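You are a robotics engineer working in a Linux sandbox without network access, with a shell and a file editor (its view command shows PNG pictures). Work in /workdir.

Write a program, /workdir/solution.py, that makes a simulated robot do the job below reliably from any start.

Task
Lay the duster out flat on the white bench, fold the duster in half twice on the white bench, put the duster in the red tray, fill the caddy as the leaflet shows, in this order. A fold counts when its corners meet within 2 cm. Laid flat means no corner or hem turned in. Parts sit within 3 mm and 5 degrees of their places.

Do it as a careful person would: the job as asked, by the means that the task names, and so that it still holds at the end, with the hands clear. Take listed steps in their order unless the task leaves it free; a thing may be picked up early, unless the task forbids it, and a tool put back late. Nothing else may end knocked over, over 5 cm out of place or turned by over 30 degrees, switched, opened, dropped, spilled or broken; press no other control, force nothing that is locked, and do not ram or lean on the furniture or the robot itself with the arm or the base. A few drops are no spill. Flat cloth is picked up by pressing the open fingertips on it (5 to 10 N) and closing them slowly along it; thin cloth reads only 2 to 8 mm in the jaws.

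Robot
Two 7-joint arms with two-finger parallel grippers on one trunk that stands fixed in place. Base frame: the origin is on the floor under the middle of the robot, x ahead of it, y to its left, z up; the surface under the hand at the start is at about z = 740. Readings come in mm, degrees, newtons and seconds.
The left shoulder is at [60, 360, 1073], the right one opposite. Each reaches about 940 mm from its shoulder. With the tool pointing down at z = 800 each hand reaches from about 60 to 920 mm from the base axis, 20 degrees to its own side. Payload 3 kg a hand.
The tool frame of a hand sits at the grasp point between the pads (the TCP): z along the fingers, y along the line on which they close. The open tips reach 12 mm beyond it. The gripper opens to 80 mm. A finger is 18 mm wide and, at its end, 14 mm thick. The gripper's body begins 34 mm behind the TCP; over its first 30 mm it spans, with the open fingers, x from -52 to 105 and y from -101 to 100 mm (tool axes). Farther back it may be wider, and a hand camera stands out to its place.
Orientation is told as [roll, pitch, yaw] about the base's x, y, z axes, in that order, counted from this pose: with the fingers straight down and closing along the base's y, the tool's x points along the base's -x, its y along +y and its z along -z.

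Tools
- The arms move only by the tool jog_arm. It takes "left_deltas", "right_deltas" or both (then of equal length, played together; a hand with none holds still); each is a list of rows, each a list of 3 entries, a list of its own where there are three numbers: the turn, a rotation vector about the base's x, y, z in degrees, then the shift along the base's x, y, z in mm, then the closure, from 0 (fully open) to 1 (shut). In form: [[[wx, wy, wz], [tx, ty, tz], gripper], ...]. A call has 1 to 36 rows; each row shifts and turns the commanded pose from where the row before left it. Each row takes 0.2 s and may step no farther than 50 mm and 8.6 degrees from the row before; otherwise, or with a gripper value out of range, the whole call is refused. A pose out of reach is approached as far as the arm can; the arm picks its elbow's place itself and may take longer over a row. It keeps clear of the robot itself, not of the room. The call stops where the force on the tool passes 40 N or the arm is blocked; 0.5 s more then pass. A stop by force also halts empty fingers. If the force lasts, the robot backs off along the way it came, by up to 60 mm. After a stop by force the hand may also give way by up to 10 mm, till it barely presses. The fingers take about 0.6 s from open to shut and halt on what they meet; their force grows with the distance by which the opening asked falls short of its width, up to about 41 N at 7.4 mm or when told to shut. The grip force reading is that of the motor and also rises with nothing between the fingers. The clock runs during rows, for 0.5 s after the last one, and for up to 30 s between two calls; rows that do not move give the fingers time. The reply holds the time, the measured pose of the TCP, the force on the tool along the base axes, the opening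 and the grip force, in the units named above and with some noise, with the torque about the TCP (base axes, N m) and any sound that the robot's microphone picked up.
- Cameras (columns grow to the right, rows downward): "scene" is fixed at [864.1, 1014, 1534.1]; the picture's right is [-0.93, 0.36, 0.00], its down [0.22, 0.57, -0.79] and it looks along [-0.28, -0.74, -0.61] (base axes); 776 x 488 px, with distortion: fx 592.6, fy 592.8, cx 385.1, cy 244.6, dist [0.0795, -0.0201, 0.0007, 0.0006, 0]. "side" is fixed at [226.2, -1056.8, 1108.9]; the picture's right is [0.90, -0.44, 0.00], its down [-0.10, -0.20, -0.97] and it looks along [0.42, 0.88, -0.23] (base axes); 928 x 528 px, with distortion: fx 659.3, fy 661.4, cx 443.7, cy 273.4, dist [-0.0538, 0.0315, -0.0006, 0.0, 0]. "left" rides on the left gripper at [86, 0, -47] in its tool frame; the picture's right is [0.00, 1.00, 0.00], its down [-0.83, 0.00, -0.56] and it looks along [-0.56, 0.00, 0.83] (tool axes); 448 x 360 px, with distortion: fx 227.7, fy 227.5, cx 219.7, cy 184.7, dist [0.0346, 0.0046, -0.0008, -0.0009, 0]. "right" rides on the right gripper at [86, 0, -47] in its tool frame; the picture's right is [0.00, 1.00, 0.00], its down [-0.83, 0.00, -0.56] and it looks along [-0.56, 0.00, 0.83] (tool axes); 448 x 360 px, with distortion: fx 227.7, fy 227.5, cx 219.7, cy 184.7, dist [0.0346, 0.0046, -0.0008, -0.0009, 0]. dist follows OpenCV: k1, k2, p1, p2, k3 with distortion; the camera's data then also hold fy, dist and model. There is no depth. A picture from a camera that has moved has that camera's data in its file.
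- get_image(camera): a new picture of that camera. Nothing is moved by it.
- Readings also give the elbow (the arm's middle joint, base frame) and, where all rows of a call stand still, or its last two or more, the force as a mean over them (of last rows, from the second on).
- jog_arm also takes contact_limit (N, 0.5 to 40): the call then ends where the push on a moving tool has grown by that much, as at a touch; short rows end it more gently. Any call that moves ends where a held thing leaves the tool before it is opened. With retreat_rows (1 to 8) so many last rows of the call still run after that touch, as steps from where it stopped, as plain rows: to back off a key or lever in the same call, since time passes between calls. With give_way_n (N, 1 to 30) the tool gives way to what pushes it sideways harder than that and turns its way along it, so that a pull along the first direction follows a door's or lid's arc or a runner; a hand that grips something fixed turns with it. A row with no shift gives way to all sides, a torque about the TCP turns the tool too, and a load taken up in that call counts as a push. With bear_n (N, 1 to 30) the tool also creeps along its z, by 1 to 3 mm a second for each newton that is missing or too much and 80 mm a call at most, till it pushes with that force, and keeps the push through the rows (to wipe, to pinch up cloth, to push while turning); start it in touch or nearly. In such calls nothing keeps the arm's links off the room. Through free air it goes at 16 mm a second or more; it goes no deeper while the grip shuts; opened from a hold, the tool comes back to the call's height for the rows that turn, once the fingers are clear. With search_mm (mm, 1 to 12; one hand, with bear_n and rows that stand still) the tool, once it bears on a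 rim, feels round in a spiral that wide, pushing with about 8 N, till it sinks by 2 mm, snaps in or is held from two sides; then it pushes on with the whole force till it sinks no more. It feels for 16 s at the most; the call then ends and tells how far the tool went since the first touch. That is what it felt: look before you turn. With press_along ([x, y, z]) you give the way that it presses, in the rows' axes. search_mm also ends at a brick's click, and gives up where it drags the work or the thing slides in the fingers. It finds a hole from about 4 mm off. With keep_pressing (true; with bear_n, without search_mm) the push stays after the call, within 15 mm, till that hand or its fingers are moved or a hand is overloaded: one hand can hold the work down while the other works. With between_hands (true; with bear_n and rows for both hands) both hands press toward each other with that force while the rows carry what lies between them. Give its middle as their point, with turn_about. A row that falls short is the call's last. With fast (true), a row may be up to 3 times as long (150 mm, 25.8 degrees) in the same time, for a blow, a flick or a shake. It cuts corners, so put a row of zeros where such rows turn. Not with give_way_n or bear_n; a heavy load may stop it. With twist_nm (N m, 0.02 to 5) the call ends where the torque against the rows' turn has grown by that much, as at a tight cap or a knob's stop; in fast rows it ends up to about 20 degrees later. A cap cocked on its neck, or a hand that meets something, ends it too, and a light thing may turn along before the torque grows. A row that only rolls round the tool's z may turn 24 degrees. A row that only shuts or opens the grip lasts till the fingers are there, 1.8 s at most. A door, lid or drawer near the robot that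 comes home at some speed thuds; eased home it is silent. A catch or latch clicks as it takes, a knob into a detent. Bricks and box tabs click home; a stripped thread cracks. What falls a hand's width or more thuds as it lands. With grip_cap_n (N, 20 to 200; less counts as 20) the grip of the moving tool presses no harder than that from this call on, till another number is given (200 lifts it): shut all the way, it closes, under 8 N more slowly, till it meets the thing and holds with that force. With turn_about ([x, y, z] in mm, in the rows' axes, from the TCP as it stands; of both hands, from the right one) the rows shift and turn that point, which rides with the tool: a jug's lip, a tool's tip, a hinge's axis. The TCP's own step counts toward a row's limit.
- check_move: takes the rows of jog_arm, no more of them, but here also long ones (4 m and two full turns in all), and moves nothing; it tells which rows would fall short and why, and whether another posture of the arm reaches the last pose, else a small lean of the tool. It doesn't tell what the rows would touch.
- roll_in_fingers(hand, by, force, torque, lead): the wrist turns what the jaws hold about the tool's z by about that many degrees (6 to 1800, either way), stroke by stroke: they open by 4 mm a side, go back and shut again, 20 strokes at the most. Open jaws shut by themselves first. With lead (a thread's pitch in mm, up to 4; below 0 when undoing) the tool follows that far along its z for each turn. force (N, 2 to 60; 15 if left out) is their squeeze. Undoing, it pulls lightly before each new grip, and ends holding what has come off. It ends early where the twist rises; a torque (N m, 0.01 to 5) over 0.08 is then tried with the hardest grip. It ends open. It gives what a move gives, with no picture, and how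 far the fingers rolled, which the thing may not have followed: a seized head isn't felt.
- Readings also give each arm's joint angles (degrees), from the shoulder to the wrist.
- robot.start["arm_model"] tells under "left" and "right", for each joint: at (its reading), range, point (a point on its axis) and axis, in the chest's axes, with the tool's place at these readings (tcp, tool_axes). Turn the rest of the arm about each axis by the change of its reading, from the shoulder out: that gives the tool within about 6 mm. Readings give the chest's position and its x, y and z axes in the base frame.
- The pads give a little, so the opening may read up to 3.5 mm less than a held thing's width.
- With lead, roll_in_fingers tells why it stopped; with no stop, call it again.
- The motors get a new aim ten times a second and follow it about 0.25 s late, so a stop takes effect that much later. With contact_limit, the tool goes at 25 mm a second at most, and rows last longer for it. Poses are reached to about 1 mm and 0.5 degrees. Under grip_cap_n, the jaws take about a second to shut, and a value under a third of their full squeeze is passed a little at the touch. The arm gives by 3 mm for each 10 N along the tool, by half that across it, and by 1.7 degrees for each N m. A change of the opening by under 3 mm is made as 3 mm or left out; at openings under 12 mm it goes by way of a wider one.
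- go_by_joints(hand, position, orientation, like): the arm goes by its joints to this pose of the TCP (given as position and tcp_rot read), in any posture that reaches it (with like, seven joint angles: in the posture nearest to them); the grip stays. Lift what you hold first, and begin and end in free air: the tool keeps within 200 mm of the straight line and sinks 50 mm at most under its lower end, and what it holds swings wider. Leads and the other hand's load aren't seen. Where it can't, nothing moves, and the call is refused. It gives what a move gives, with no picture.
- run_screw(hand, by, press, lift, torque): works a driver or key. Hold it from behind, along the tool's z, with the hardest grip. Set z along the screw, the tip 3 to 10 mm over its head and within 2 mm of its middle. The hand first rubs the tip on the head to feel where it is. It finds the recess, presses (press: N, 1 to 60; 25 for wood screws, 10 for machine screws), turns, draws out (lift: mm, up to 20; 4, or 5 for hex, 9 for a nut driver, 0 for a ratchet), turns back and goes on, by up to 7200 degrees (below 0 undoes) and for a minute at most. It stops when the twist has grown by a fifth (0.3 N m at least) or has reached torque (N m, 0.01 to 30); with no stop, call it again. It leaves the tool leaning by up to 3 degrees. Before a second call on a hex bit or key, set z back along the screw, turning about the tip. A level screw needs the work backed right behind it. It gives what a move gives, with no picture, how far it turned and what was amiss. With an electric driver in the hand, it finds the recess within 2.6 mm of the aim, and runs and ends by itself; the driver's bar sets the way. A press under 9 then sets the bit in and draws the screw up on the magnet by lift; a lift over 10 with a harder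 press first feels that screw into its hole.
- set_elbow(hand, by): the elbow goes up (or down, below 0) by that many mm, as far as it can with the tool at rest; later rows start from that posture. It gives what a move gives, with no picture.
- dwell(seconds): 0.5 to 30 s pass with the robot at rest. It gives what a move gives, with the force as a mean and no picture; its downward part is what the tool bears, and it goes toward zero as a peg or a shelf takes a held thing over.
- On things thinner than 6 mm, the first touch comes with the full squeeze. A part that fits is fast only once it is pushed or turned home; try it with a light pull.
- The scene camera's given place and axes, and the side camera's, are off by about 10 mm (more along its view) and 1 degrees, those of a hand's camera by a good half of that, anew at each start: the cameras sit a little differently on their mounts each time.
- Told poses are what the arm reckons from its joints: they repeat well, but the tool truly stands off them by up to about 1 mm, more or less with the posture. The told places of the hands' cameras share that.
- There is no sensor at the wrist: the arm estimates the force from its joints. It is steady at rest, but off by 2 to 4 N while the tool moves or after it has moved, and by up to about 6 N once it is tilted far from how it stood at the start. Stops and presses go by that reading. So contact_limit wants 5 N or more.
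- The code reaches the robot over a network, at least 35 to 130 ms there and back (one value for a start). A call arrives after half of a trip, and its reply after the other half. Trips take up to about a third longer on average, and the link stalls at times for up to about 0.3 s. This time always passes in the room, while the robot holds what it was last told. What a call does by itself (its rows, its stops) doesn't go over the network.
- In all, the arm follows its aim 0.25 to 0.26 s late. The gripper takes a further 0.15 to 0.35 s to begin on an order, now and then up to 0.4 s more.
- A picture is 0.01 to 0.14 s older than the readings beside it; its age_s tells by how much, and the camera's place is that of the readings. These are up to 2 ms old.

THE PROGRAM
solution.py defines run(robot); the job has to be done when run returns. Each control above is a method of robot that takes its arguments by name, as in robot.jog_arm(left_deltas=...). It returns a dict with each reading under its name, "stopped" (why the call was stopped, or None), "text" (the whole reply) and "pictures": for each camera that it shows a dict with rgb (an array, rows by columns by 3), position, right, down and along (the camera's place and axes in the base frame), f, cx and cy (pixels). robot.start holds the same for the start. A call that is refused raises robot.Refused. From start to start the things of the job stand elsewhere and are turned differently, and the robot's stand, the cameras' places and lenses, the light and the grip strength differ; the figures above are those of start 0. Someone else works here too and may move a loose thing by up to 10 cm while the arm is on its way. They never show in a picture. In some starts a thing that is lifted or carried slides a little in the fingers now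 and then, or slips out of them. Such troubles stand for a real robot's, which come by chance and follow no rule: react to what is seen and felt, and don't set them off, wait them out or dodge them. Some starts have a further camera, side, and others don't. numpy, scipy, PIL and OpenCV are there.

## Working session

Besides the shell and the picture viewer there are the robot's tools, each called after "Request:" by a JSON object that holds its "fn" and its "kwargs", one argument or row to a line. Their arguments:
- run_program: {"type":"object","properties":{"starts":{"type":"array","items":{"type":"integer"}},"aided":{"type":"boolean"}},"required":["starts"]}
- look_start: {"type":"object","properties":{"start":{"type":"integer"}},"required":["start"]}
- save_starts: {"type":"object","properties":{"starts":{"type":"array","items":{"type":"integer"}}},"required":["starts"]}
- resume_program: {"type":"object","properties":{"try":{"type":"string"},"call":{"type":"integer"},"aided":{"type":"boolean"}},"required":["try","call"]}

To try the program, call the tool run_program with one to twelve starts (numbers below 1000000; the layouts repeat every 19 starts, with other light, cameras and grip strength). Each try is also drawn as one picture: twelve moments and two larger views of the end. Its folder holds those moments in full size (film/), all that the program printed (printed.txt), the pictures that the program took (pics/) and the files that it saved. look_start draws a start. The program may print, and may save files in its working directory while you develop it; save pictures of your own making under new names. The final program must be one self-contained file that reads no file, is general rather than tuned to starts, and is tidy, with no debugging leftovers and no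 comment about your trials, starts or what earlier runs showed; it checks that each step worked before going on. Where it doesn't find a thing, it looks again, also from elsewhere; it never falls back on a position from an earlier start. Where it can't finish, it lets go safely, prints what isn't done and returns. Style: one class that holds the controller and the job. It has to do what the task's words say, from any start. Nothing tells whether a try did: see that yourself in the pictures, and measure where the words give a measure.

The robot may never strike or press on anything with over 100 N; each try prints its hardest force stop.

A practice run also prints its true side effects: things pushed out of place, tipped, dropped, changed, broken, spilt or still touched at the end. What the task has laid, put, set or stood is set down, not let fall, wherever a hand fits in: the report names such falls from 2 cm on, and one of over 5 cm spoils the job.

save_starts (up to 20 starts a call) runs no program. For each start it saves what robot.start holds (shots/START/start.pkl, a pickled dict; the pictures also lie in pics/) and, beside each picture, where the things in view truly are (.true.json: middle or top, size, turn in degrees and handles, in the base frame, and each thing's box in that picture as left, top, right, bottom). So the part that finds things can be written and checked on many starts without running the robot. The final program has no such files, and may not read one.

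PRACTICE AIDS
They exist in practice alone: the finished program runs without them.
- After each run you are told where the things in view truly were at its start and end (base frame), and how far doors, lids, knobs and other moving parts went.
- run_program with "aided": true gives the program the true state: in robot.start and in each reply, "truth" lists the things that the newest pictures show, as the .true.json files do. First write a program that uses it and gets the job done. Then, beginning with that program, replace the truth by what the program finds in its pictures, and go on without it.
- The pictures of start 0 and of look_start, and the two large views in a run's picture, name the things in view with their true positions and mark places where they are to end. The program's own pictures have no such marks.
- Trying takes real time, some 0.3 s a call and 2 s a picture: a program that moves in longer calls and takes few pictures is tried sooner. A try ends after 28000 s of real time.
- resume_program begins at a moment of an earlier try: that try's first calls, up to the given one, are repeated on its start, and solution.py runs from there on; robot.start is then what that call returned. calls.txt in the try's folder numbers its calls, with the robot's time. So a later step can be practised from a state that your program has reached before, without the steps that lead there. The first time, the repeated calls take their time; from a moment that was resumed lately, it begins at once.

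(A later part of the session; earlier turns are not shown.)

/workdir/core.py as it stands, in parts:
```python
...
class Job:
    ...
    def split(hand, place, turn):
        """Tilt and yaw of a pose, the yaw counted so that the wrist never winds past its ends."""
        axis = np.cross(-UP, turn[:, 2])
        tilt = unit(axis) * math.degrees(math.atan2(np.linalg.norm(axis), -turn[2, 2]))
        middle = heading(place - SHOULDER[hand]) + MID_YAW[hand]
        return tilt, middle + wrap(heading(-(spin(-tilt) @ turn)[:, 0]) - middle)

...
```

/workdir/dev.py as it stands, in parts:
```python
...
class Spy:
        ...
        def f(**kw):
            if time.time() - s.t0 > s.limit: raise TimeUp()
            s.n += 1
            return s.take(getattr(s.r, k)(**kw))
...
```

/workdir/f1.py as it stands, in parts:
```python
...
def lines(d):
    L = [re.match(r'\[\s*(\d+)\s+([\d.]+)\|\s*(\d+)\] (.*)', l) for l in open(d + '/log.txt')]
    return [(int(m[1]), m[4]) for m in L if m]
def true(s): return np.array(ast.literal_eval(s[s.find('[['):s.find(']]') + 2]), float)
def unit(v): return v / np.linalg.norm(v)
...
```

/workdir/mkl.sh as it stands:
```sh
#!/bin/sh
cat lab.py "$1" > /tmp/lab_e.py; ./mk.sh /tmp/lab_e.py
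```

```bash
cd /workdir && cat f2.py; python3 f2.py 025 2>&1 | head -50
```

```text
import sys, glob, re, numpy as np
from f1 import lines, true, unit
for d in sorted(sum((glob.glob('runs/' + g) for g in sys.argv[1].split(',')), [])):
    L = lines(d); order = None
    for i, (n, s) in enumerate(L):
        if s.startswith('FOLDING 2'):
            A = true([t for _, t in L[:i] if t.startswith('TRUE')][-1]); way = int([t for _, t in L[:i] if t.startswith('fold1')][-1].split()[1])
            k = np.argsort(A[:, 0] * way); bot, top = k[:2], k[2:]
            bot = bot[np.argsort(-A[bot, 1])]; top = top[np.argsort(-A[top, 1])]; order = [bot[0], top[0], top[1], bot[1]]
        if s.startswith(('FOLDING 1', 'draw_in')):
            nx = [t for _, t in L[i+1:] if t.startswith(('pinched', 'fold2', 'TRUE', 'spread'))]
            if len(nx) < 2 or not nx[0].startswith('pinched'): continue
            A = true([t for _, t in L[:i] if t.startswith('TRUE')][-1])[order]
            f = [t for _, t in L[:i] if t.startswith('fold2')][-1] + ' ' + s[10:19] if s[0] == 'F' else s
            out = '%s %3d way %d %s | w %s' % (d[5:8] + d[14:], n, way, f, '/'.join(re.findall(r': ([\d.]+)', nx[0])))
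            out += '   before ' + str(((A[1:] - A[0]) if s[0] == 'd' else A[[1, 2]] - A[[0, 3]]).astype(int).tolist())
            for _, t in L[i+1:]:
                if t.startswith(('fold', 'spread', 'DO', 'draw', 'STOWED')) : break
                if t.startswith('TRUE'):
                    B = true(t)[order]; e = B[1:] - B[0]; D = np.linalg.norm(B[:, None] - B, axis=2)
                    out += '\n      L2,L3,L4 - L1 %s 2d %.0f 3d %.0f' % (e.round().astype(int).tolist(), np.linalg.norm(B[:, None, :2] - B[:, :2], axis=2).max(), D.max())
                if t.startswith('sheet'): out += '  ' + t[t.find('round') + 8:]
            print(out)
```

```bash
cd /workdir && python3 f1.py '025*' 2>&1 | cut -c1-150 | head -120
```

```text
02569 127 1 13 4 lean 10 | tilt 15.0 | 1.9/2.6 bottom moved [[-5, 1], [-7, 1]]
      over,in,up [[-3, -1, 17], [9, 12, 13]] max2d 15  ds 1 round 0 [ 2. -5.  0.  1.] [10.2  7.   5.   3. ] creases 2
      over,in,up [[4, -3, 6], [16, 15, 3]] max2d 22  ds 1 round 1 [ 3. -2.  4.  1.] [ 3.8 10.8  5.   3.8] creases 0
      over,in,up [[4, -4, 6], [17, 13, 1]] max2d 22  ds 1 round 9 [ 3. -2.  4.  1.] [ 3.7 10.5  4.7  3.5] creases 0
02570 109 1 13 4 lean 10 | tilt 15.0 | 1.8/1.8 bottom moved [[-5, -1], [3, 0]]
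      over,in,up [[-2, 2, 3], [0, 3, 1]] max2d 3  folds 1 round 0 [-1. -3.  4. -1.] [4.4 4.3 3.2 3.9] creases 0
      over,in,up [[5, 4, 6], [-1, -1, 1]] max2d 6  folds 1 round 1 [-1. -3.  5.  0.] [2.2 1.9 2.5 3.9] creases 0
02570 414 1 13 7 lean 10 | tilt 15.0 | 2.5/2.5 bottom moved [[1, 0], [1, 0]]
      over,in,up [[1, 2, 12], [-2, 8, 7]] max2d 8  folds 1 round 0 [-2. -2.  3. -4.] [4.1 3.8 2.8 4.1] creases 0
      over,in,up [[5, 2, 2], [0, 4, 2]] max2d 5  folds 1 round 1 [-3. -2.  4. -2.] [3.5 1.7 2.8 3.7] creases 0
02571  99 1 13 4 lean 10 | tilt 15.0 | 2.1/1.8 bottom moved [[6, -3], [-8, -1]]
      over,in,up [[-4, 8, 10], [4, -5, 5]] max2d 9  folds 1 round 0 [ 2. -2.  2. -1.] [4.  3.4 3.2 2.5] creases 0
      over,in,up [[1, 6, 6], [3, -4, 6]] max2d 6  folds 1 round 1 [ 4. -3.  2. -1.] [2.6 3.2 3.1 2. ] creases 0
02571 299 1 13 4 lean 10 | tilt 0.0  | 1.8/1.8 bottom moved [[7, -1], [-7, -2]]
      over,in,up [[-4, -2, 1], [2, 6, 6]] max2d 6  folds 1 round 0 [ 4. -1.  4. -1.] [7.2 2.5 2.3 2. ] creases 0
      over,in,up [[-3, -3, 1], [3, 6, 4]] max2d 7  folds 1 round 1 [ 6. -1.  3. -1.] [5.2 2.1 2.8 1.8] creases 0
02572 220 1 13 13 lean 10 | tilt 15.0 | 1.7/2.0 bottom moved [[-1, -1], [0, -1]]
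      over,in,up [[-19, 10, 6], [8, 11, 0]] max2d 22  folds 1 round 0 [-4. -8. -2.  2.] [1.7 4.9 5.4 3.6] creases 28
      over,in,up [[-17, 3, 0], [16, 11, 0]] max2d 20  folds 1 round 1 [-1. -5.  3.  0.] [2.8 7.  4.3 3.7] creases 0
      over,in,up [[-15, 2, 0], [17, 9, 0]] max2d 19  folds 1 round 9 [ 1. -3.  3.  1.] [2.6 7.1 5.1 3.6] creases 0
02573 223 1 13 4 lean 10 | tilt 15.0 | 1.8/1.8 bottom moved [[2, -2], [-9, -3]]
      over,in,up [[-15, -8, 7], [-1, 8, -1]] max2d 17  folds 1 round 0 [ 5. -1. -2. -0.] [8.4 3.7 2.4 4.1] creases 0
      over,in,up [[-14, -8, 5], [-2, 8, 1]] max2d 16  folds 1 round 1 [ 5. -1.  2. -0.] [8.  2.6 3.5 4.5] creases 0
      over,in,up [[-15, -10, 6], [-1, 8, 1]] max2d 18  folds 1 round 9 [-4. -1.  4.  2.] [7.6 1.9 2.8 4.9] creases 0
02574 200 1 13 4 lean 10 | tilt 15.0 | 1.9/1.9 bottom moved [[-15, 7], [-1, 7]]
      over,in,up [[-2, 8, 2], [14, 2, 9]] max2d 14  ds 1 round 0 [ -2.   6.   5. -10.] [6.9 2.9 5.7 4.5] creases 0
      over,in,up [[-3, 19, 2], [19, 3, 0]] max2d 19  folds 1 round 1 [-2.  3.  5. -2.] [9.1 2.6 5.5 4.3] creases 0
      over,in,up [[-3, 19, 2], [20, 2, 0]] max2d 20  ds 1 round 9 [-0.  2.  1. -0.] [11.   4.1  4.3  4.6] creases 0
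02574 451 -1 13 4 lean 10 | tilt 15.0 | 1.9/1.9 bottom moved [[-11, 10], [-8, 2]]
      over,in,up [[13, 16, 0], [-9, -6, 3]] max2d 20  folds 1 round 0 [ 8. -1.  0. -2.] [4.1 3.6 3.5 7.7] creases 0
02575 210 -1 35 4 lean 20 | tilt 0 {' | 2.4/1.8 bottom moved [[-4, 2], [-2, -1]]
      over,in,up [[-14, 33, 12], [-15, -18, -6]] max2d 36  ds 1 round 0 [-1. -1.  9. -4.] [ 2.5  4.9 13.8  3.9] creases 0
      over,in,up [[-4, 26, 19], [-15, -17, -6]] max2d 27  s 1 round 1 [ 0. -0. 12. -3.] [ 3.   4.  13.3  3.7] creases 29
      over,in,up [[-3, 26, 19], [-16, -18, -4]] max2d 26  ds 1 round 9 [-1. -0. 11. -3.] [ 2.5  3.8 14.   4.2] creases 0
02575 422 -1 13 4 lean 10 | tilt 0.0  | 1.8/2.1 bottom moved [[3, 0], [2, -11]]
      over,in,up [[-7, -7, -3], [-12, 18, 6]] max2d 22  folds 1 round 0 [ 3. -3. -1.  0.] [3.5 3.9 2.8 3.9] creases 0
      over,in,up [[-7, -8, -3], [-3, 9, 9]] max2d 11  folds 1 round 1 [ 2. -4.  1.  0.] [3.7 3.2 2.8 3.4] creases 0
02576 117 1 13 4 lean 10 | tilt 15.0 | 2.1/2.1 bottom moved [[-7, -1], [-8, -2]]
      over,in,up [[-5, 1, 4], [-6, 3, 2]] max2d 7  folds 1 round 0 [-1. -0. -0. -1.] [4.9 3.7 3.7 2.3] creases 0
      over,in,up [[-6, 0, 2], [-6, 4, 2]] max2d 7  folds 1 round 1 [-1. -1.  1. -1.] [2.7 2.5 4.2 2.3] creases 0
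02577 148 1 13 4 lean 10 | tilt 0.0  | 2.0/2.0 bottom moved [[-4, -4], [-3, -3]]
      over,in,up [[-8, -12, 8], [17, 22, 0]] max2d 28  ds 1 round 0 [11. -1.  4. -1.] [ 2.7 12.6  4.1  2.8] creases 0
      over,in,up [[-7, -13, 6], [18, 21, 0]] max2d 28  ds 1 round 1 [13. -1.  4. -1.] [ 3.8 12.6  4.9  3.7] creases 0
      over,in,up [[-6, -13, 7], [20, 19, 0]] max2d 28  ds 1 round 9 [12. -1.  4. -1.] [ 3.5 11.7  4.9  2.9] creases 0
02577 277 1 13 7 lean 0 | tilt 0.0  | 2.0/1.5 bottom moved [[3, -1], [-9, -3]]
      over,in,up [[-21, -16, 1], [-3, 9, -2]] max2d 26  ound 0 [  0.   2.  -8. -14.] [11.5  3.4  3.   5.7] creases 552
      over,in,up [[-12, -16, 5], [-4, 11, -1]] max2d 20   1 round 1 [ 3.  1. -3. -7.] [10.6  1.7  2.6  4.3] creases 248
      over,in,up [[-5, -17, 6], [-3, 12, -1]] max2d 18  s 1 round 9 [ 0.  0. -1. -3.] [11.4  1.1  2.4  2.4] creases 70
02578 128 1 13 4 lean 10 | tilt 15.0 | 2.0/1.7 bottom moved [[-2, -1], [-9, -1]]
      over,in,up [[-2, -2, 16], [9, 7, 3]] max2d 11  folds 1 round 0 [ 1. -2.  1. -4.] [4.6 5.3 3.6 2.8] creases 0
      over,in,up [[2, -2, 3], [6, 7, 2]] max2d 10  folds 1 round 1 [ 3. -1.  2. -3.] [4.5 4.2 3.8 2.3] creases 0
02578 430 1 13 4 lean 10 | tilt 15.0 | 2.0/2.4 bottom moved [[-13, 0], [-18, 0]]
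      over,in,up [[8, 21, 10], [19, 0, 8]] max2d 23  folds 1 round 0 [-3. -0. -1. -5.] [9.7 2.5 4.6 4.3] creases 2
      over,in,up [[17, 14, 10], [21, 1, 0]] max2d 22  folds 1 round 1 [-1.  0.  2. -2.] [5.8 4.4 4.1 4.9] creases 0
      over,in,up [[17, 12, 10], [21, 3, 0]] max2d 21  folds 1 round 9 [ 0.  1.  1. -5.] [6.5 4.6 3.6 5.7] creases 0
02579 244 -1 13 4 lean 10 | tilt 0.0  | 2.0/2.0 bottom moved [[-8, 6], [-5, 2]]
      over,in,up [[-7, 17, 10], [5, 1, 2]] max2d 18  folds 1 round 0 [ 5. -3. -3. -4.] [4.3 3.6 2.1 4.5] creases 10
      over,in,up [[2, 7, 10], [6, 8, 0]] max2d 10  folds 1 round 1 [ 4. -3. -2. -1.] [2.7 2.9 3.3 3.1] creases 0
02579 465 -1 35 7 lean 10 | tilt 0.0  | 7.9/2.6 bottom moved [[2, 1], [0, 0]]
      over,in,up [[0, -7, 16], [0, 18, 4]] max2d 18  s 1 round 0 [  4.  -2. -11.  -6.] [4.8 5.3 3.  5.8] creases 16
02580 173 1 13 4 lean 10 | tilt 15.0 | 2.4/2.4 bottom moved [[-4, -1], [2, 3]]
      over,in,up [[11, 9, 10], [-17, 3, 18]] max2d 18  folds 1 round 0 [ 1. -1.  4.  4.] [3.9 7.  3.8 4.7] creases 70
      over,in,up [[11, 7, 9], [-5, -2, 17]] max2d 13  folds 1 round 1 [3. 0. 4. 3.] [2.4 3.3 3.1 5.8] creases 0
      over,in,up [[11, 6, 8], [-5, -2, 17]] max2d 13  folds 1 round 9 [3. 0. 3. 2.] [2.3 2.9 3.3 5. ] creases 0
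02580 323 1 13 4 lean 10 | tilt 15.0 | 1.8/1.8 bottom moved [[-6, -3], [-5, -3]]
      over,in,up [[-7, -3, 4], [2, 8, 0]] max2d 8  folds 1 round 0 [ 3. -3.  4.  0.] [6.1 2.9 2.8 2.5] creases 0
      over,in,up [[-6, -5, 3], [3, 6, 0]] max2d 8  folds 1 round 1 [ 5. -1.  4. -1.] [3.3 2.4 3.1 2.8] creases 0
```

```bash
cd /workdir && python3 f2.py '025*' 2>&1 | grep -A2 fold2 | cut -c1-150 | grep -v '^--' | head -70
```

```text
02569 173 way 1 fold2 12 dip 2.0 tilt 0.0  | w 7.0   before [[-4, 4, 6], [-17, 13, 1]]
      L2,L3,L4 - L1 [[-6, 3, 2], [-2, 12, 7], [9, 13, 7]] 2d 18 3d 19  [ 5. -3.  3. -2.] [3.8 2.6 2.5 1.3] creases 21
      L2,L3,L4 - L1 [[-5, 3, 2], [-3, 11, 5], [9, 12, 5]] 2d 17 3d 17  [ 4. -3.  5. -2.] [2.3 3.6 2.6 2.1] creases 0
02570 141 way 1 fold2 12 dip 2.0 tilt 15.0 | w 3.0   before [[-5, -4, 6], [1, -1, 1]]
      L2,L3,L4 - L1 [[-5, -5, 4], [-7, -337, 2], [3, -337, 1]] 2d 337 3d 337  [-5. -6.  1.  2.] [2.2 3.2 6.5 3.7] creases 26
02570 155 way 1 fold2 15 dip 2.0 tilt 15.0 | w 4.6   before [[-5, -5, 4], [-10, 0, 1]]
      L2,L3,L4 - L1 [[-5, -6, 5], [-1, 5, 4], [4, -15, 8]] 2d 21 3d 21  [ 3. -1. -2. 10.] [1.6 2.7 2.5 5. ] creases 825
      L2,L3,L4 - L1 [[-5, -6, 4], [-1, 5, 3], [2, -14, 8]] 2d 19 3d 20  [ 3. -0. -2. 10.] [2.4 3.3 2.2 5. ] creases 895
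02570 450 way 1 fold2 16 dip 0.0 tilt 15.0 | w 7.6   before [[-5, -2, 2], [0, 4, 2]]
      L2,L3,L4 - L1 [[-5, -2, 0], [-2, -5, 14], [-2, -20, 27]] 2d 20 3d 34  [-1. -2. -1. -1.] [2.8 2.4 2.6 1.7] creases 104
      L2,L3,L4 - L1 [[-5, -1, 0], [-3, -5, 13], [-6, -10, 15]] 2d 12 3d 19  [-1. -2. -1. -1.] [2.6 4.8 2.4 2.3] creases 0
02571 134 way 1 fold2 16 dip 0.0 tilt 15.0 | w 2.6   before [[-1, -6, 6], [-3, -4, 6]]
      L2,L3,L4 - L1 [[-1, -7, 6], [25, -338, 7], [27, -332, 0]] 2d 339 3d 339  [-4. -8. -7.  3.] [ 3.5  8.5 10.7  4.3] creases 477
02571 151 way 1 fold2 19 dip 0.0 tilt 15.0 | w 2.6   before [[-1, -7, 6], [-2, -6, 7]]
      L2,L3,L4 - L1 [[-1, -8, 6], [30, -339, 6], [28, -328, 0]] 2d 340 3d 340  [ -2.  -7. -19.   4.] [ 3.5  7.8 10.9  4.1] creases 349
02571 163 way 1 fold2 22 dip 0.0 tilt 15.0 | w 3.4   before [[-1, -8, 6], [2, -11, 6]]
      L2,L3,L4 - L1 [[-1, -9, 6], [33, -341, 0], [26, -329, 0]] 2d 343 3d 343  [-7. -4. -7.  2.] [3.4 9.1 8.3 3.5] creases 796
02571 176 way 1 fold2 25 dip 0.0 tilt 15.0 | w 3.6   before [[-1, -9, 6], [7, -12, 0]]
      L2,L3,L4 - L1 [[-1, -10, 6], [37, -330, 2], [27, -316, 0]] 2d 332 3d 332  [-16.  -4. -23.   2.] [ 3.8 10.5 10.4  2.6] creases 1697
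02571 329 way 1 fold2 16 dip 0.0 tilt 0.0  | w 7.0   before [[3, 3, 1], [-3, 6, 4]]
      L2,L3,L4 - L1 [[2, 5, 1], [1, 13, 4], [57, -41, 32]] 2d 78 3d 83  [-5.  5.  6.  3.] [1.6 1.6 1.6 1.8] creases 700
      L2,L3,L4 - L1 [[2, 4, 1], [1, 12, 3], [66, -45, 7]] 2d 86 3d 87  [-4.  6.  6.  3.] [1.7 1.3 1.9 1.5] creases 304
02572 272 way 1 fold2 12 dip 2.0 tilt 0.0  | w 7.6   before [[15, -2, 0], [-17, 9, 0]]
      L2,L3,L4 - L1 [[14, 3, -1], [4, 11, 14], [22, 9, 21]] 2d 24 3d 32  [ 10.   1. -11.   1.] [5.1 3.9 1.8 5.7] creases 530
      L2,L3,L4 - L1 [[14, 4, -1], [2, 13, 9], [17, 11, 10]] 2d 20 3d 23  [ 6.  2.  6. -1.] [1.2 4.2 2.1 5.4] creases 0
02573 266 way 1 fold2 12 dip 0.0 tilt 0.0  | w 5.1   before [[15, 9, 6], [1, 8, 1]]
      L2,L3,L4 - L1 [[15, 9, 2], [8, 16, 4], [9, 10, 10]] 2d 18 3d 18  [ 5.  4.  5. -3.] [5.3 2.4 1.7 2.2] creases 22
      L2,L3,L4 - L1 [[15, 9, 1], [7, 16, 3], [8, 11, 7]] 2d 17 3d 18  [ 5.  5.  4. -4.] [4.3 3.  2.3 3.1] creases 20
02574 254 way 1 fold2 16 dip 2.0 tilt 15.0 | w 6.2   before [[2, -19, 2], [-20, 3, 0]]
      L2,L3,L4 - L1 [[3, -19, 2], [-13, 0, 18], [25, -26, 30]] 2d 46 3d 48  [ 2.  1.  2. -0.] [1.8 3.6 5.4 1.7] creases 103
      L2,L3,L4 - L1 [[1, -20, 1], [-15, 0, 7], [23, -24, 18]] 2d 45 3d 46  [ 3. -0.  3.  1.] [2.1 3.6 5.1 2.1] creases 17
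02575 260 way -1 fold2 12 dip 0.0 tilt 15.0 | w 2.4   before [[-4, -26, 19], [-16, -17, -4]]
      L2,L3,L4 - L1 [[-4, -25, 19], [-16, -346, 2], [6, -325, 8]] 2d 346 3d 346  [ 0. -0.  4. -2.] [ 3.5  5.9 13.2  4.3] creases 3
02575 456 way -1 fold2 12 dip 0.0 tilt 15.0 | w 5.4   before [[-7, 8, -3], [-3, 9, 9]]
      L2,L3,L4 - L1 [[-9, 6, -3], [-3, 9, -2], [-5, 8, 7]] 2d 11 3d 12  [ 4.  1. -4.  3.] [1.6 2.1 2.6 3.5] creases 30
02576 153 way 1 fold2 16 dip 2.0 tilt 0.0  | w 6.5   before [[6, 0, 2], [6, 4, 2]]
      L2,L3,L4 - L1 [[6, 1, 2], [9, 10, 6], [4, 3, 12]] 2d 13 3d 15  [ 4.  2. -3.  8.] [2.  2.7 3.2 6. ] creases 0
      L2,L3,L4 - L1 [[5, 0, 2], [9, 9, 5], [2, 5, 8]] 2d 13 3d 14  [ 3.  2. -3.  8.] [2.2 2.7 3.  4.1] creases 0
02577 331 way 1 fold2 16 dip 0.0 tilt 0.0  | w 2.9   before [[4, 17, 6], [2, 12, -1]]
      L2,L3,L4 - L1 [[6, 15, 8], [29, -312, 5], [31, -322, 0]] 2d 338 3d 338  [-8. -1.  4. -2.] [10.7  5.8  7.8  3. ] creases 188
02577 347 way 1 fold2 19 dip 0.0 tilt 0.0  | w 2.9   before [[6, 15, 8], [-2, 10, 5]]
      L2,L3,L4 - L1 [[5, 13, 9], [31, -314, 5], [31, -321, 0]] 2d 335 3d 335  [-8. -2.  4. -1.] [10.8  4.4  9.3  4.2] creases 37
02577 360 way 1 fold2 22 dip 0.0 tilt 0.0  | w 2.9   before [[5, 13, 9], [0, 7, 5]]
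      L2,L3,L4 - L1 [[5, 12, 9], [32, -313, 5], [33, -321, 0]] 2d 334 3d 334  [-11.  -2.  -0.  -1.] [11.   5.3  9.   3.4] creases 180
02577 373 way 1 fold2 25 dip 0.0 tilt 0.0  | w 2.9   before [[5, 12, 9], [-1, 8, 5]]
      L2,L3,L4 - L1 [[5, 13, 9], [34, -311, 5], [35, -319, 0]] 2d 333 3d 333  [-14.  -3.  -5.   1.] [11.5  6.7  9.4  3.9] creases 411
02578 162 way 1 fold2 16 dip 0.0 tilt 15.0 | w 6.8   before [[-2, 2, 3], [-7, 7, 2]]
      L2,L3,L4 - L1 [[-2, 1, 2], [1, 5, 10], [6, -2, 12]] 2d 9 3d 14  [ 5. -3. -2. -3.] [1.7 1.7 2.2 1.7] creases 0
      L2,L3,L4 - L1 [[-3, 1, 2], [0, 5, 6], [1, 2, 9]] 2d 5 3d 9  [ 5. -1. -2. -3.] [3.3 1.5 2.5 1.8] creases 0
02579 278 way -1 fold2 12 dip 0.0 tilt 0.0  | w 6.9   before [[2, -7, 10], [6, 8, 0]]
      L2,L3,L4 - L1 [[4, -5, 8], [6, 5, 15], [-72, -77, 16]] 2d 113 3d 113  [ 1.  1. -2.  4.] [2.5 2.9 2.8 3.6] creases 784
      L2,L3,L4 - L1 [[5, -4, 5], [8, 7, 10], [-74, -82, 17]] 2d 121 3d 121  [ 2. -0. -2.  3.] [2.4 3.1 2.8 3.2] creases 567
02580 219 way 1 fold2 12 dip 2.0 tilt 15.0 | w 3.8   before [[-11, -6, 8], [5, -2, 17]]
      L2,L3,L4 - L1 [[-11, -6, 9], [60, -51, 2], [4, -29, 4]] 2d 84 3d 84  [ 1. -5.  3.  5.] [8.1 3.9 3.8 1.6] creases 282
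      L2,L3,L4 - L1 [[-12, -5, 3], [60, -51, 2], [-6, -19, 3]] 2d 85 3d 85  [ 0. -3.  3.  5.] [7.1 4.2 2.9 1.7] creases 104
02580 355 way 1 fold2 12 dip 0.0 tilt 0.0  | w 7.3   before [[6, 5, 3], [-3, 6, 0]]
      L2,L3,L4 - L1 [[5, 4, 1], [3, 19, 11], [4, 12, 19]] 2d 19 3d 23  [ 9.  5.  6. -4.] [2.1 2.  2.1 2.1] creases 0
      L2,L3,L4 - L1 [[5, 4, 1], [3, 19, 9], [3, 16, 13]] 2d 19 3d 21  [ 9.  5.  5. -4.] [2.  2.  1.6 1.8] creases 0
```

```bash
cd /workdir && for s in 69 70 71 72 73 74 76 77 78 80; do grep -m1 'FOLDING 2' runs/025_start$s/log.txt | cut -c1-90; done; grep -n -B3 -A8 'FOLDING 2' runs/025_start70/log.txt | head -40 | cut -c1-170; sed -n 104,112p runs/025_start70/calls.txt | cut -c1-100; grep -h -i 'fold' runs/009*/log.txt runs/01[0-9]*/log.txt 2>/dev/null | cut -c1-200 | head -30; cat k.sh st.tpl | head -30
```

```text
[127 236.2| 884] FOLDING 2 tilt 15.0 {'left': [407.0, -62.0], 'right': [410.0, -371.0]}
[109 210.3| 784] FOLDING 2 tilt 15.0 {'left': [410.0, -70.0], 'right': [405.0, -378.0]}
[ 99 200.0| 639] FOLDING 2 tilt 15.0 {'left': [412.0, -59.0], 'right': [415.0, -366.0]}
[137 266.7| 961] FOLDING 2 tilt 15.0 {'left': [423.0, -52.0], 'right': [418.0, -360.0]}
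[223 416.0|1658] FOLDING 2 tilt 15.0 {'left': [424.0, -63.0], 'right': [412.0, -370.0]}
[200 393.6|1349] FOLDING 2 tilt 15.0 {'left': [362.0, -119.0], 'right': [351.0, -431.0]}
[117 223.4| 817] FOLDING 2 tilt 15.0 {'left': [390.0, -65.0], 'right': [381.0, -372.0]}
[148 273.7|1112] FOLDING 2 tilt 0.0 {'left': [419.0, -92.0], 'right': [407.0, -402.0]}
[128 248.8| 871] FOLDING 2 tilt 15.0 {'left': [370.0, -134.0], 'right': [385.0, -444.0]}
[112 214.3| 768] FOLDING 2 tilt 15.0 {'left': [649.0, -56.0], 'right': [677.0, -354.0]}
66-[108 210.3| 783] TRUE [[378, -390, 746], [695, -386, 761], [712, -58, 751], [382, -55, 741]] top 761.0 open 0.99
67-[108 210.3| 783] sheet [[375, -391], [705, -387], [714, -61], [381, -57]] folds 0 round 0 [-3. -7. -1.  1.] [4.6 5.6 2.2 3.6] creases 0
68-[108 210.3| 783] fold1 1 13 4 lean 10
69:[109 210.3| 784] FOLDING 2 tilt 15.0 {'left': [410.0, -70.0], 'right': [405.0, -378.0]}
70-[112 217.8| 799] press {'left': (754.8, -3.9), 'right': (755.4, -0.9)}
71-[113 218.9| 804] press {'left': (754.7, -2.1), 'right': (755.3, 0.8)}
72-[115 222.2| 820] pinched {'left': 1.8, 'right': 1.8} ()
73-[119 231.1| 860] SHORT {'left': ([402.0, -69.0, 900.0], [402.0, -70.0, 900.0]), 'right': ([397.0, -378.0, 888.0], [397.0, -378.0, 900.0])} ['row 2 (row 2: joint 1, 3, 
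74-[119 231.1| 860] left joints [50.0, 12.0, -0.0, 138.0, -20.0, 14.0, -24.0]
75-[119 231.1| 860] right joints [-163.0, 17.0, 162.0, 174.0, 36.0, 9.0, -126.0]
76-[120 231.9| 861] SHORT {'right': ([398.0, -378.0, 890.0], [397.0, -378.0, 1080.0])} ['row 1 (row 1: joint 1, 3, 4 at its end (1 is at the shoulder); short by 37.0 mm a
77-[121 237.3| 868] right unwound [-7.0, -30.0, -6.0, 147.0, -4.0, 63.0, -101.0]
--
239-[382 720.9|2876] TRUE [[371, -402, 741], [363, -71, 741], [696, -57, 744], [706, -384, 744]] top 752.0 open 0.99
240-[382 720.9|2876] sheet [[362, -74], [372, -405], [702, -389], [696, -60]] folds 0 round 0 [-2. -3. -4.  1.] [3.  4.7 5.  2.9] creases 0
241-[382 720.9|2876] fold1 1 13 4 lean 10
242:[383 720.9|2877] FOLDING 2 tilt 15.0 {'left': [392.0, -86.0], 'right': [401.0, -391.0]}
243-[386 728.3|2890] press {'left': (754.8, -4.6), 'right': (755.2, -2.6)}
244-[387 729.5|2893] press {'left': (754.7, -1.3), 'right': (755.2, -0.2)}
245-[389 732.8|2910] STOP stopped in row 2 (left hand): the held thing left the tool; the commanded pose is now the  [ 672. -377.  771.] [1.3, -1.0, 0.0]
246-[389 732.8|2910] pinched {'left': 0.0, 'right': 2.8} ()
247-[393 737.2|2925] left joints [34.0, 47.0, -1.0, 74.0, 11.0, 54.0, -63.0]
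248-[393 737.2|2925] right joints [-34.0, 32.0, 34.0, 107.0, -11.0, 47.0, -88.0]
249-[395 740.7|2932] TRUE [[377, -403, 741], [372, -68, 741], [696, -61, 745], [699, -380, 753]] top 753.0 open 0.98
250-[395 740.7|2932] sheet [[371, -71], [377, -406], [702, -391], [698, -64]] folds 0 round 0 [ 2. -7. -5. -6.] [3.  5.4 6.8 6.2] creases 0
--
260-[413 769.9|3008] TRUE [[377, -403, 741], [372, -68, 741], [695, -59, 744], [706, -385, 748]] top 750.0 open 0.98
261-[413 769.9|3008] sheet [[371, -71], [377, -406], [704, -391], [697, -63]] folds 0 round 1 [ 2. -6. -6. -7.] [2.8 5.5 4.1 4.9] creases 0
262-[413 769.9|3008] fold1 1 13 7 lean 10
263:[414 769.9|3008] FOLDING 2 tilt 15.0 {'left': [403.0, -83.0], 'right': [409.0, -392.0]}
264-[417 777.4|3020] press {'left': (754.5, -3.2), 'right': (755.3, -0.1)}
265-[418 778.5|3024] press {'left': (754.4, -1.3), 'right': (755.3, -0.2)}
266-[420 781.8|3039] pinched {'left': 2.5, 'right': 2.5} ()
267-[422 785.1|3054] STOP stopped in row 6 (right hand): the force on the tool changed by as much as was asked; the  [ 640. -385.  810.] [-0.5, 3.6, -1.2]
268-[422 785.1|3054] TAUT 10.7 [[-0.2, -0.8, 1.9], [0.7, 0.7, -1.3]] [[-0.1, -2.6, 1.8], [-0.5, 3.6, -1.2]]
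269-[426 793.2|3099] left joints [82.0, 14.0, -28.0, 138.0, -2.0, 13.0, -33.0]
270-[426 793.2|3099] right joints [-163.0, 21.0, 152.0, 174.0, 17.0, 12.0, -119.0]
271-[428 801.5|3108] right unwound [-7.0, -30.0, -6.0, 147.0, -4.0, 63.0, -101.0]
104 204.8 s jog_arm
105 205.9 s jog_arm
106 206.8 s jog_arm
107 210.3 s jog_arm
108 210.4 s get_image
109 210.5 s check_move
110 211.2 s jog_arm
111 215.8 s jog_arm
112 217.8 s jog_arm
[115.1|  135] fold1 [[389, -174, 741], [647, -392, 741], [648, -400, 744], [391, -185, 747]] top 757.0 open 0.51
[146.6|  281] fold2 [[426, -229, 741], [433, -229, 741], [429, -237, 741], [408, -216, 750]] top 772.0 open 0.26
[ 59 165.8| 526] TRUE fold1 [[333, -204, 741], [375, -238, 747], [699, -324, 746], [618, -382, 741]] top 767.0 open 0.55
[ 59 165.8| 526] FOLD1 [[91.0, -41.0], [-8.0, -53.0]]
[449 788.3|2054] FOLD1 [[-16.0, -14.0, 1.0], [-29.0, -25.0, 14.0]]
[431 815.2|2137] FOLD1 [[-2.0, 5.0, 0.0], [-3.0, 6.0, 6.0]]
[446 845.8|2261] FOLD2 spread 70 [[3, -19, -1], [-25, 22, -5], [-15, 6, -2], [36, -9, 9]]
[333 678.0|2155] FOLD1 [[-2.0, 10.0, 1.0], [14.0, 10.0, 2.0]]
[388 720.3|1920] FOLD1 [[39.0, 2.0, 0.0], [-1.0, -11.0, 11.0]]
[353 667.5|1871] FOLD1 [[19.0, 15.0, 0.0], [29.0, 6.0, 0.0]]
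[366 693.9|1976] FOLD2 spread 103 [[5, -28, 0], [29, -46, -4], [-31, 38, -4], [-4, 36, 6]]
[465 855.3|2125] FOLD1 [[39.0, 1.0, 0.0], [-40.0, 1.0, 0.0]]
[477 882.1|2227] FOLD2 spread 104 [[25, -45, -3], [15, -26, -2], [-16, 51, -2], [-24, 21, 7]]
[ 22 277.0| 113] FOLD1 [[-1.0, 0.0, 2.0], [5.0, -16.0, 5.0]]
[ 38 301.7| 205] FOLD2 spread 16 [[-2, 4, -6], [2, -4, 7], [-2, 6, 4], [0, -6, -4]]
#!/bin/sh
sed "s/@K@/$2/" $1 > e22.py; ./mkl.sh e22.py

def go(j):
    p = j.staged(); G = np.array([640., -38, 0]); near = p.mean(0)
    for kind in ('diag', 'straddle', 'diag2', 'open'):
        p = j.present(near, 'open' if kind == 'open' else 'closed', G)
        corner = p[np.argmin(p[:, 0])]; outward = unit(corner - p.mean(0))
        if kind == 'diag': j.nip(corner - outward * 20, -outward, 50, 12, 0.0, 1.0, pics=1, level=2.0)
        if kind == 'diag2': j.nip(corner - outward * 22, -outward, 76, 14, 0.0, 1.0, pics=1, level=2.0)
        if kind == 'straddle': j.straddle(corner, outward, 18, 66, 8)
        if kind == 'open': j.straddle(corner, outward, 24, 76, 8)
        j.tell('nipped'); j.lug(-110 * AHEAD)
        if kind.startswith('diag'): j.let_go({'right': outward * 8}, 36)
        else: j.unpleat(70, 4)
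        near = G - 95 * AHEAD; p = j.shape(near, 2); j.offs(p, 'after ' + kind)
def run(robot):
    j = Lab(robot)
    guarded(j, 900, lambda: go(j))
```

```bash
cd /workdir && python3 - <<'EOF'
import glob,re,numpy as np
from f1 import lines,true,unit
for d in sorted(glob.glob('runs/025*')+glob.glob('runs/023*')):
    L=lines(d)
    for i,(n,s) in enumerate(L):
        if s.startswith('FOLDING 2'):
            nx=[t for _,t in L[i+1:] if t.startswith(('pinched','fold1','TRUE','spread'))]
            if not nx or not nx[0].startswith('pinched') or '0.0' in nx[0] or len(nx)<2: continue
            A=true([t for _,t in L[:i] if t.startswith('TRUE')][-1]); f=[t for _,t in L[:i] if t.startswith('fold1')][-1]
            way=int(f.split()[1]); k=np.argsort(A[:,0]*way); bot,top=k[:2],k[2:]
            bot=bot[np.argsort(-A[bot,1])]; top=top[np.argsort(-A[top,1])]
            u=unit((A[bot].sum(0)-A[top].sum(0))*[1,1,0]); v=unit((A[bot[0]]-A[bot[1]])*[1,1,0]); M=np.column_stack([u,v,[0,0,1]])
            last=None
            for m,t in L[i+1:]:
                if t.startswith(('fold','spread','DO','nudge')): break
                if t.startswith('TRUE'): last=m,t
            if last:
                B=true(last[1]); e=(B[top]-B[bot])@M
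                D=[np.linalg.norm((A[a]-A[b])[:2]) for a,b in ((bot[0],top[1]),(bot[1],top[0]))]
                print(d[5:8]+d[14:],last[0],way,e[:,:2].round().astype(int).tolist(),'max %.0f'%np.linalg.norm(e[:,:2],axis=1).max(),last[1][last[1].find('top'):][:9],'diag diff %.0f'%(D[0]-D[1]), 'bot',bot,'top',top)
EOF
```

```text
02357 192 1 [[5, -6], [21, 21]] max 30 top 757.0 diag diff -6 bot [3 2] top [0 1]
02357 293 -1 [[-11, -7], [-40, -3]] max 40 top 763.0 diag diff -5 bot [3 0] top [2 1]
02357 373 -1 [[-45, 1], [-44, 1]] max 45 top 763.0 diag diff -21 bot [3 0] top [2 1]
02357 541 1 [[-3, 3], [11, 5]] max 12 top 771.0 diag diff -9 bot [1 2] top [0 3]
02358 244 -1 [[-13, 2], [-10, 5]] max 13 top 759.0 diag diff -11 bot [1 2] top [0 3]
02359 335 1 [[-6, -9], [-8, 4]] max 11 top 756.0 diag diff 3 bot [1 0] top [2 3]
02359 478 -1 [[-39, -3], [-37, 0]] max 39 top 764.0 diag diff 7 bot [0 3] top [1 2]
02360 159 1 [[-5, -10], [-3, 1]] max 11 top 756.0 diag diff 20 bot [2 3] top [1 0]
02361 201 1 [[8, -16], [-55, 16]] max 57 top 764.0 diag diff -26 bot [1 0] top [2 3]
02361 375 -1 [[-4, 0], [19, 19]] max 27 top 759.0 diag diff -1 bot [0 1] top [3 2]
02362 175 1 [[-9, 2], [19, 12]] max 22 top 758.0 diag diff 10 bot [2 3] top [1 0]
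02362 261 -1 [[-16, -1], [-24, 2]] max 24 top 761.0 diag diff -1 bot [3 0] top [2 1]
02363 244 1 [[9, 1], [-9, 10]] max 13 top 762.0 diag diff -17 bot [3 2] top [0 1]
02363 420 -1 [[-6, -24], [-11, -4]] max 25 top 757.0 diag diff 26 bot [0 1] top [3 2]
02364 198 1 [[5, -20], [-1, -10]] max 20 top 763.0 diag diff 27 bot [2 3] top [1 0]
02364 356 -1 [[-19, -3], [-18, 18]] max 26 top 757.0 diag diff -13 bot [1 0] top [2 3]
02365 132 1 [[-18, -2], [-14, 2]] max 18 top 757.0 diag diff 1 bot [2 1] top [3 0]
02365 349 1 [[-26, -9], [5, 7]] max 27 top 758.0 diag diff 9 bot [2 3] top [1 0]
02365 450 -1 [[-30, 2], [-55, 16]] max 57 top 771.0 diag diff -24 bot [3 2] top [0 1]
02365 519 1 [[-56, -2], [-50, 16]] max 56 top 761.0 diag diff -7 bot [3 2] top [0 1]
02366 158 -1 [[-37, -12], [-53, 12]] max 54 top 763.0 diag diff 17 bot [2 3] top [1 0]
02367 210 1 [[-10, -3], [-10, 2]] max 11 top 762.0 diag diff 3 bot [0 1] top [3 2]
02367 430 -1 [[11, -7], [0, 7]] max 13 top 763.0 diag diff -4 bot [1 0] top [2 3]
02368 150 -1 [[3, -13], [-1, 2]] max 13 top 761.0 diag diff 20 bot [0 1] top [3 2]
02569 161 1 [[4, 3], [16, 15]] max 22 top 758.0 diag diff 2 bot [0 3] top [1 2]
02570 140 1 [[5, -4], [-1, -1]] max 6 top 755.0 diag diff -15 bot [3 0] top [2 1]
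02570 449 1 [[5, -2], [0, 4]] max 5 top 756.0 diag diff -8 bot [1 0] top [2 3]
02571 133 1 [[1, -6], [3, -4]] max 6 top 754.0 diag diff 23 bot [0 1] top [3 2]
02571 328 1 [[-3, 3], [3, 6]] max 7 top 750.0 diag diff 12 bot [0 1] top [3 2]
02572 254 1 [[-17, -3], [16, 11]] max 20 top 757.0 diag diff 7 bot [2 1] top [3 0]
02573 254 1 [[-14, 8], [-2, 8]] max 16 top 756.0 diag diff -7 bot [3 0] top [2 1]
02574 233 1 [[-3, -19], [19, 3]] max 19 top 757.0 diag diff 16 bot [2 3] top [1 0]
02574 466 -1 [[13, -16], [-9, -6]] max 20 top 758.0 diag diff 10 bot [0 3] top [1 2]
02575 242 -1 [[-4, -26], [-15, -17]] max 27 top 762.0 diag diff 14 bot [2 3] top [1 0]
02575 455 -1 [[-7, 8], [-3, 9]] max 11 top 756.0 diag diff -17 bot [1 0] top [2 3]
02576 152 1 [[-6, 0], [-6, 4]] max 7 top 755.0 diag diff -6 bot [3 0] top [2 1]
02577 181 1 [[-7, 13], [18, 21]] max 28 top 757.0 diag diff -17 bot [3 0] top [2 1]
02577 312 1 [[-12, 16], [-4, 11]] max 20 top 763.0 diag diff -22 bot [3 0] top [2 1]
02578 161 1 [[2, 2], [6, 7]] max 10 top 755.0 diag diff -9 bot [1 0] top [2 3]
02578 464 1 [[17, -14], [21, 1]] max 22 top 757.0 diag diff 4 bot [0 3] top [1 2]
02579 277 -1 [[2, -7], [6, 8]] max 10 top 755.0 diag diff 13 bot [2 3] top [1 0]
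02579 480 -1 [[0, 7], [0, 18]] max 18 top 762.0 diag diff -16 bot [3 2] top [0 1]
02580 206 1 [[11, -7], [-5, -2]] max 13 top 758.0 diag diff -5 bot [1 0] top [2 3]
02580 354 1 [[-6, 5], [3, 6]] max 8 top 754.0 diag diff -3 bot [3 0] top [2 1]
```

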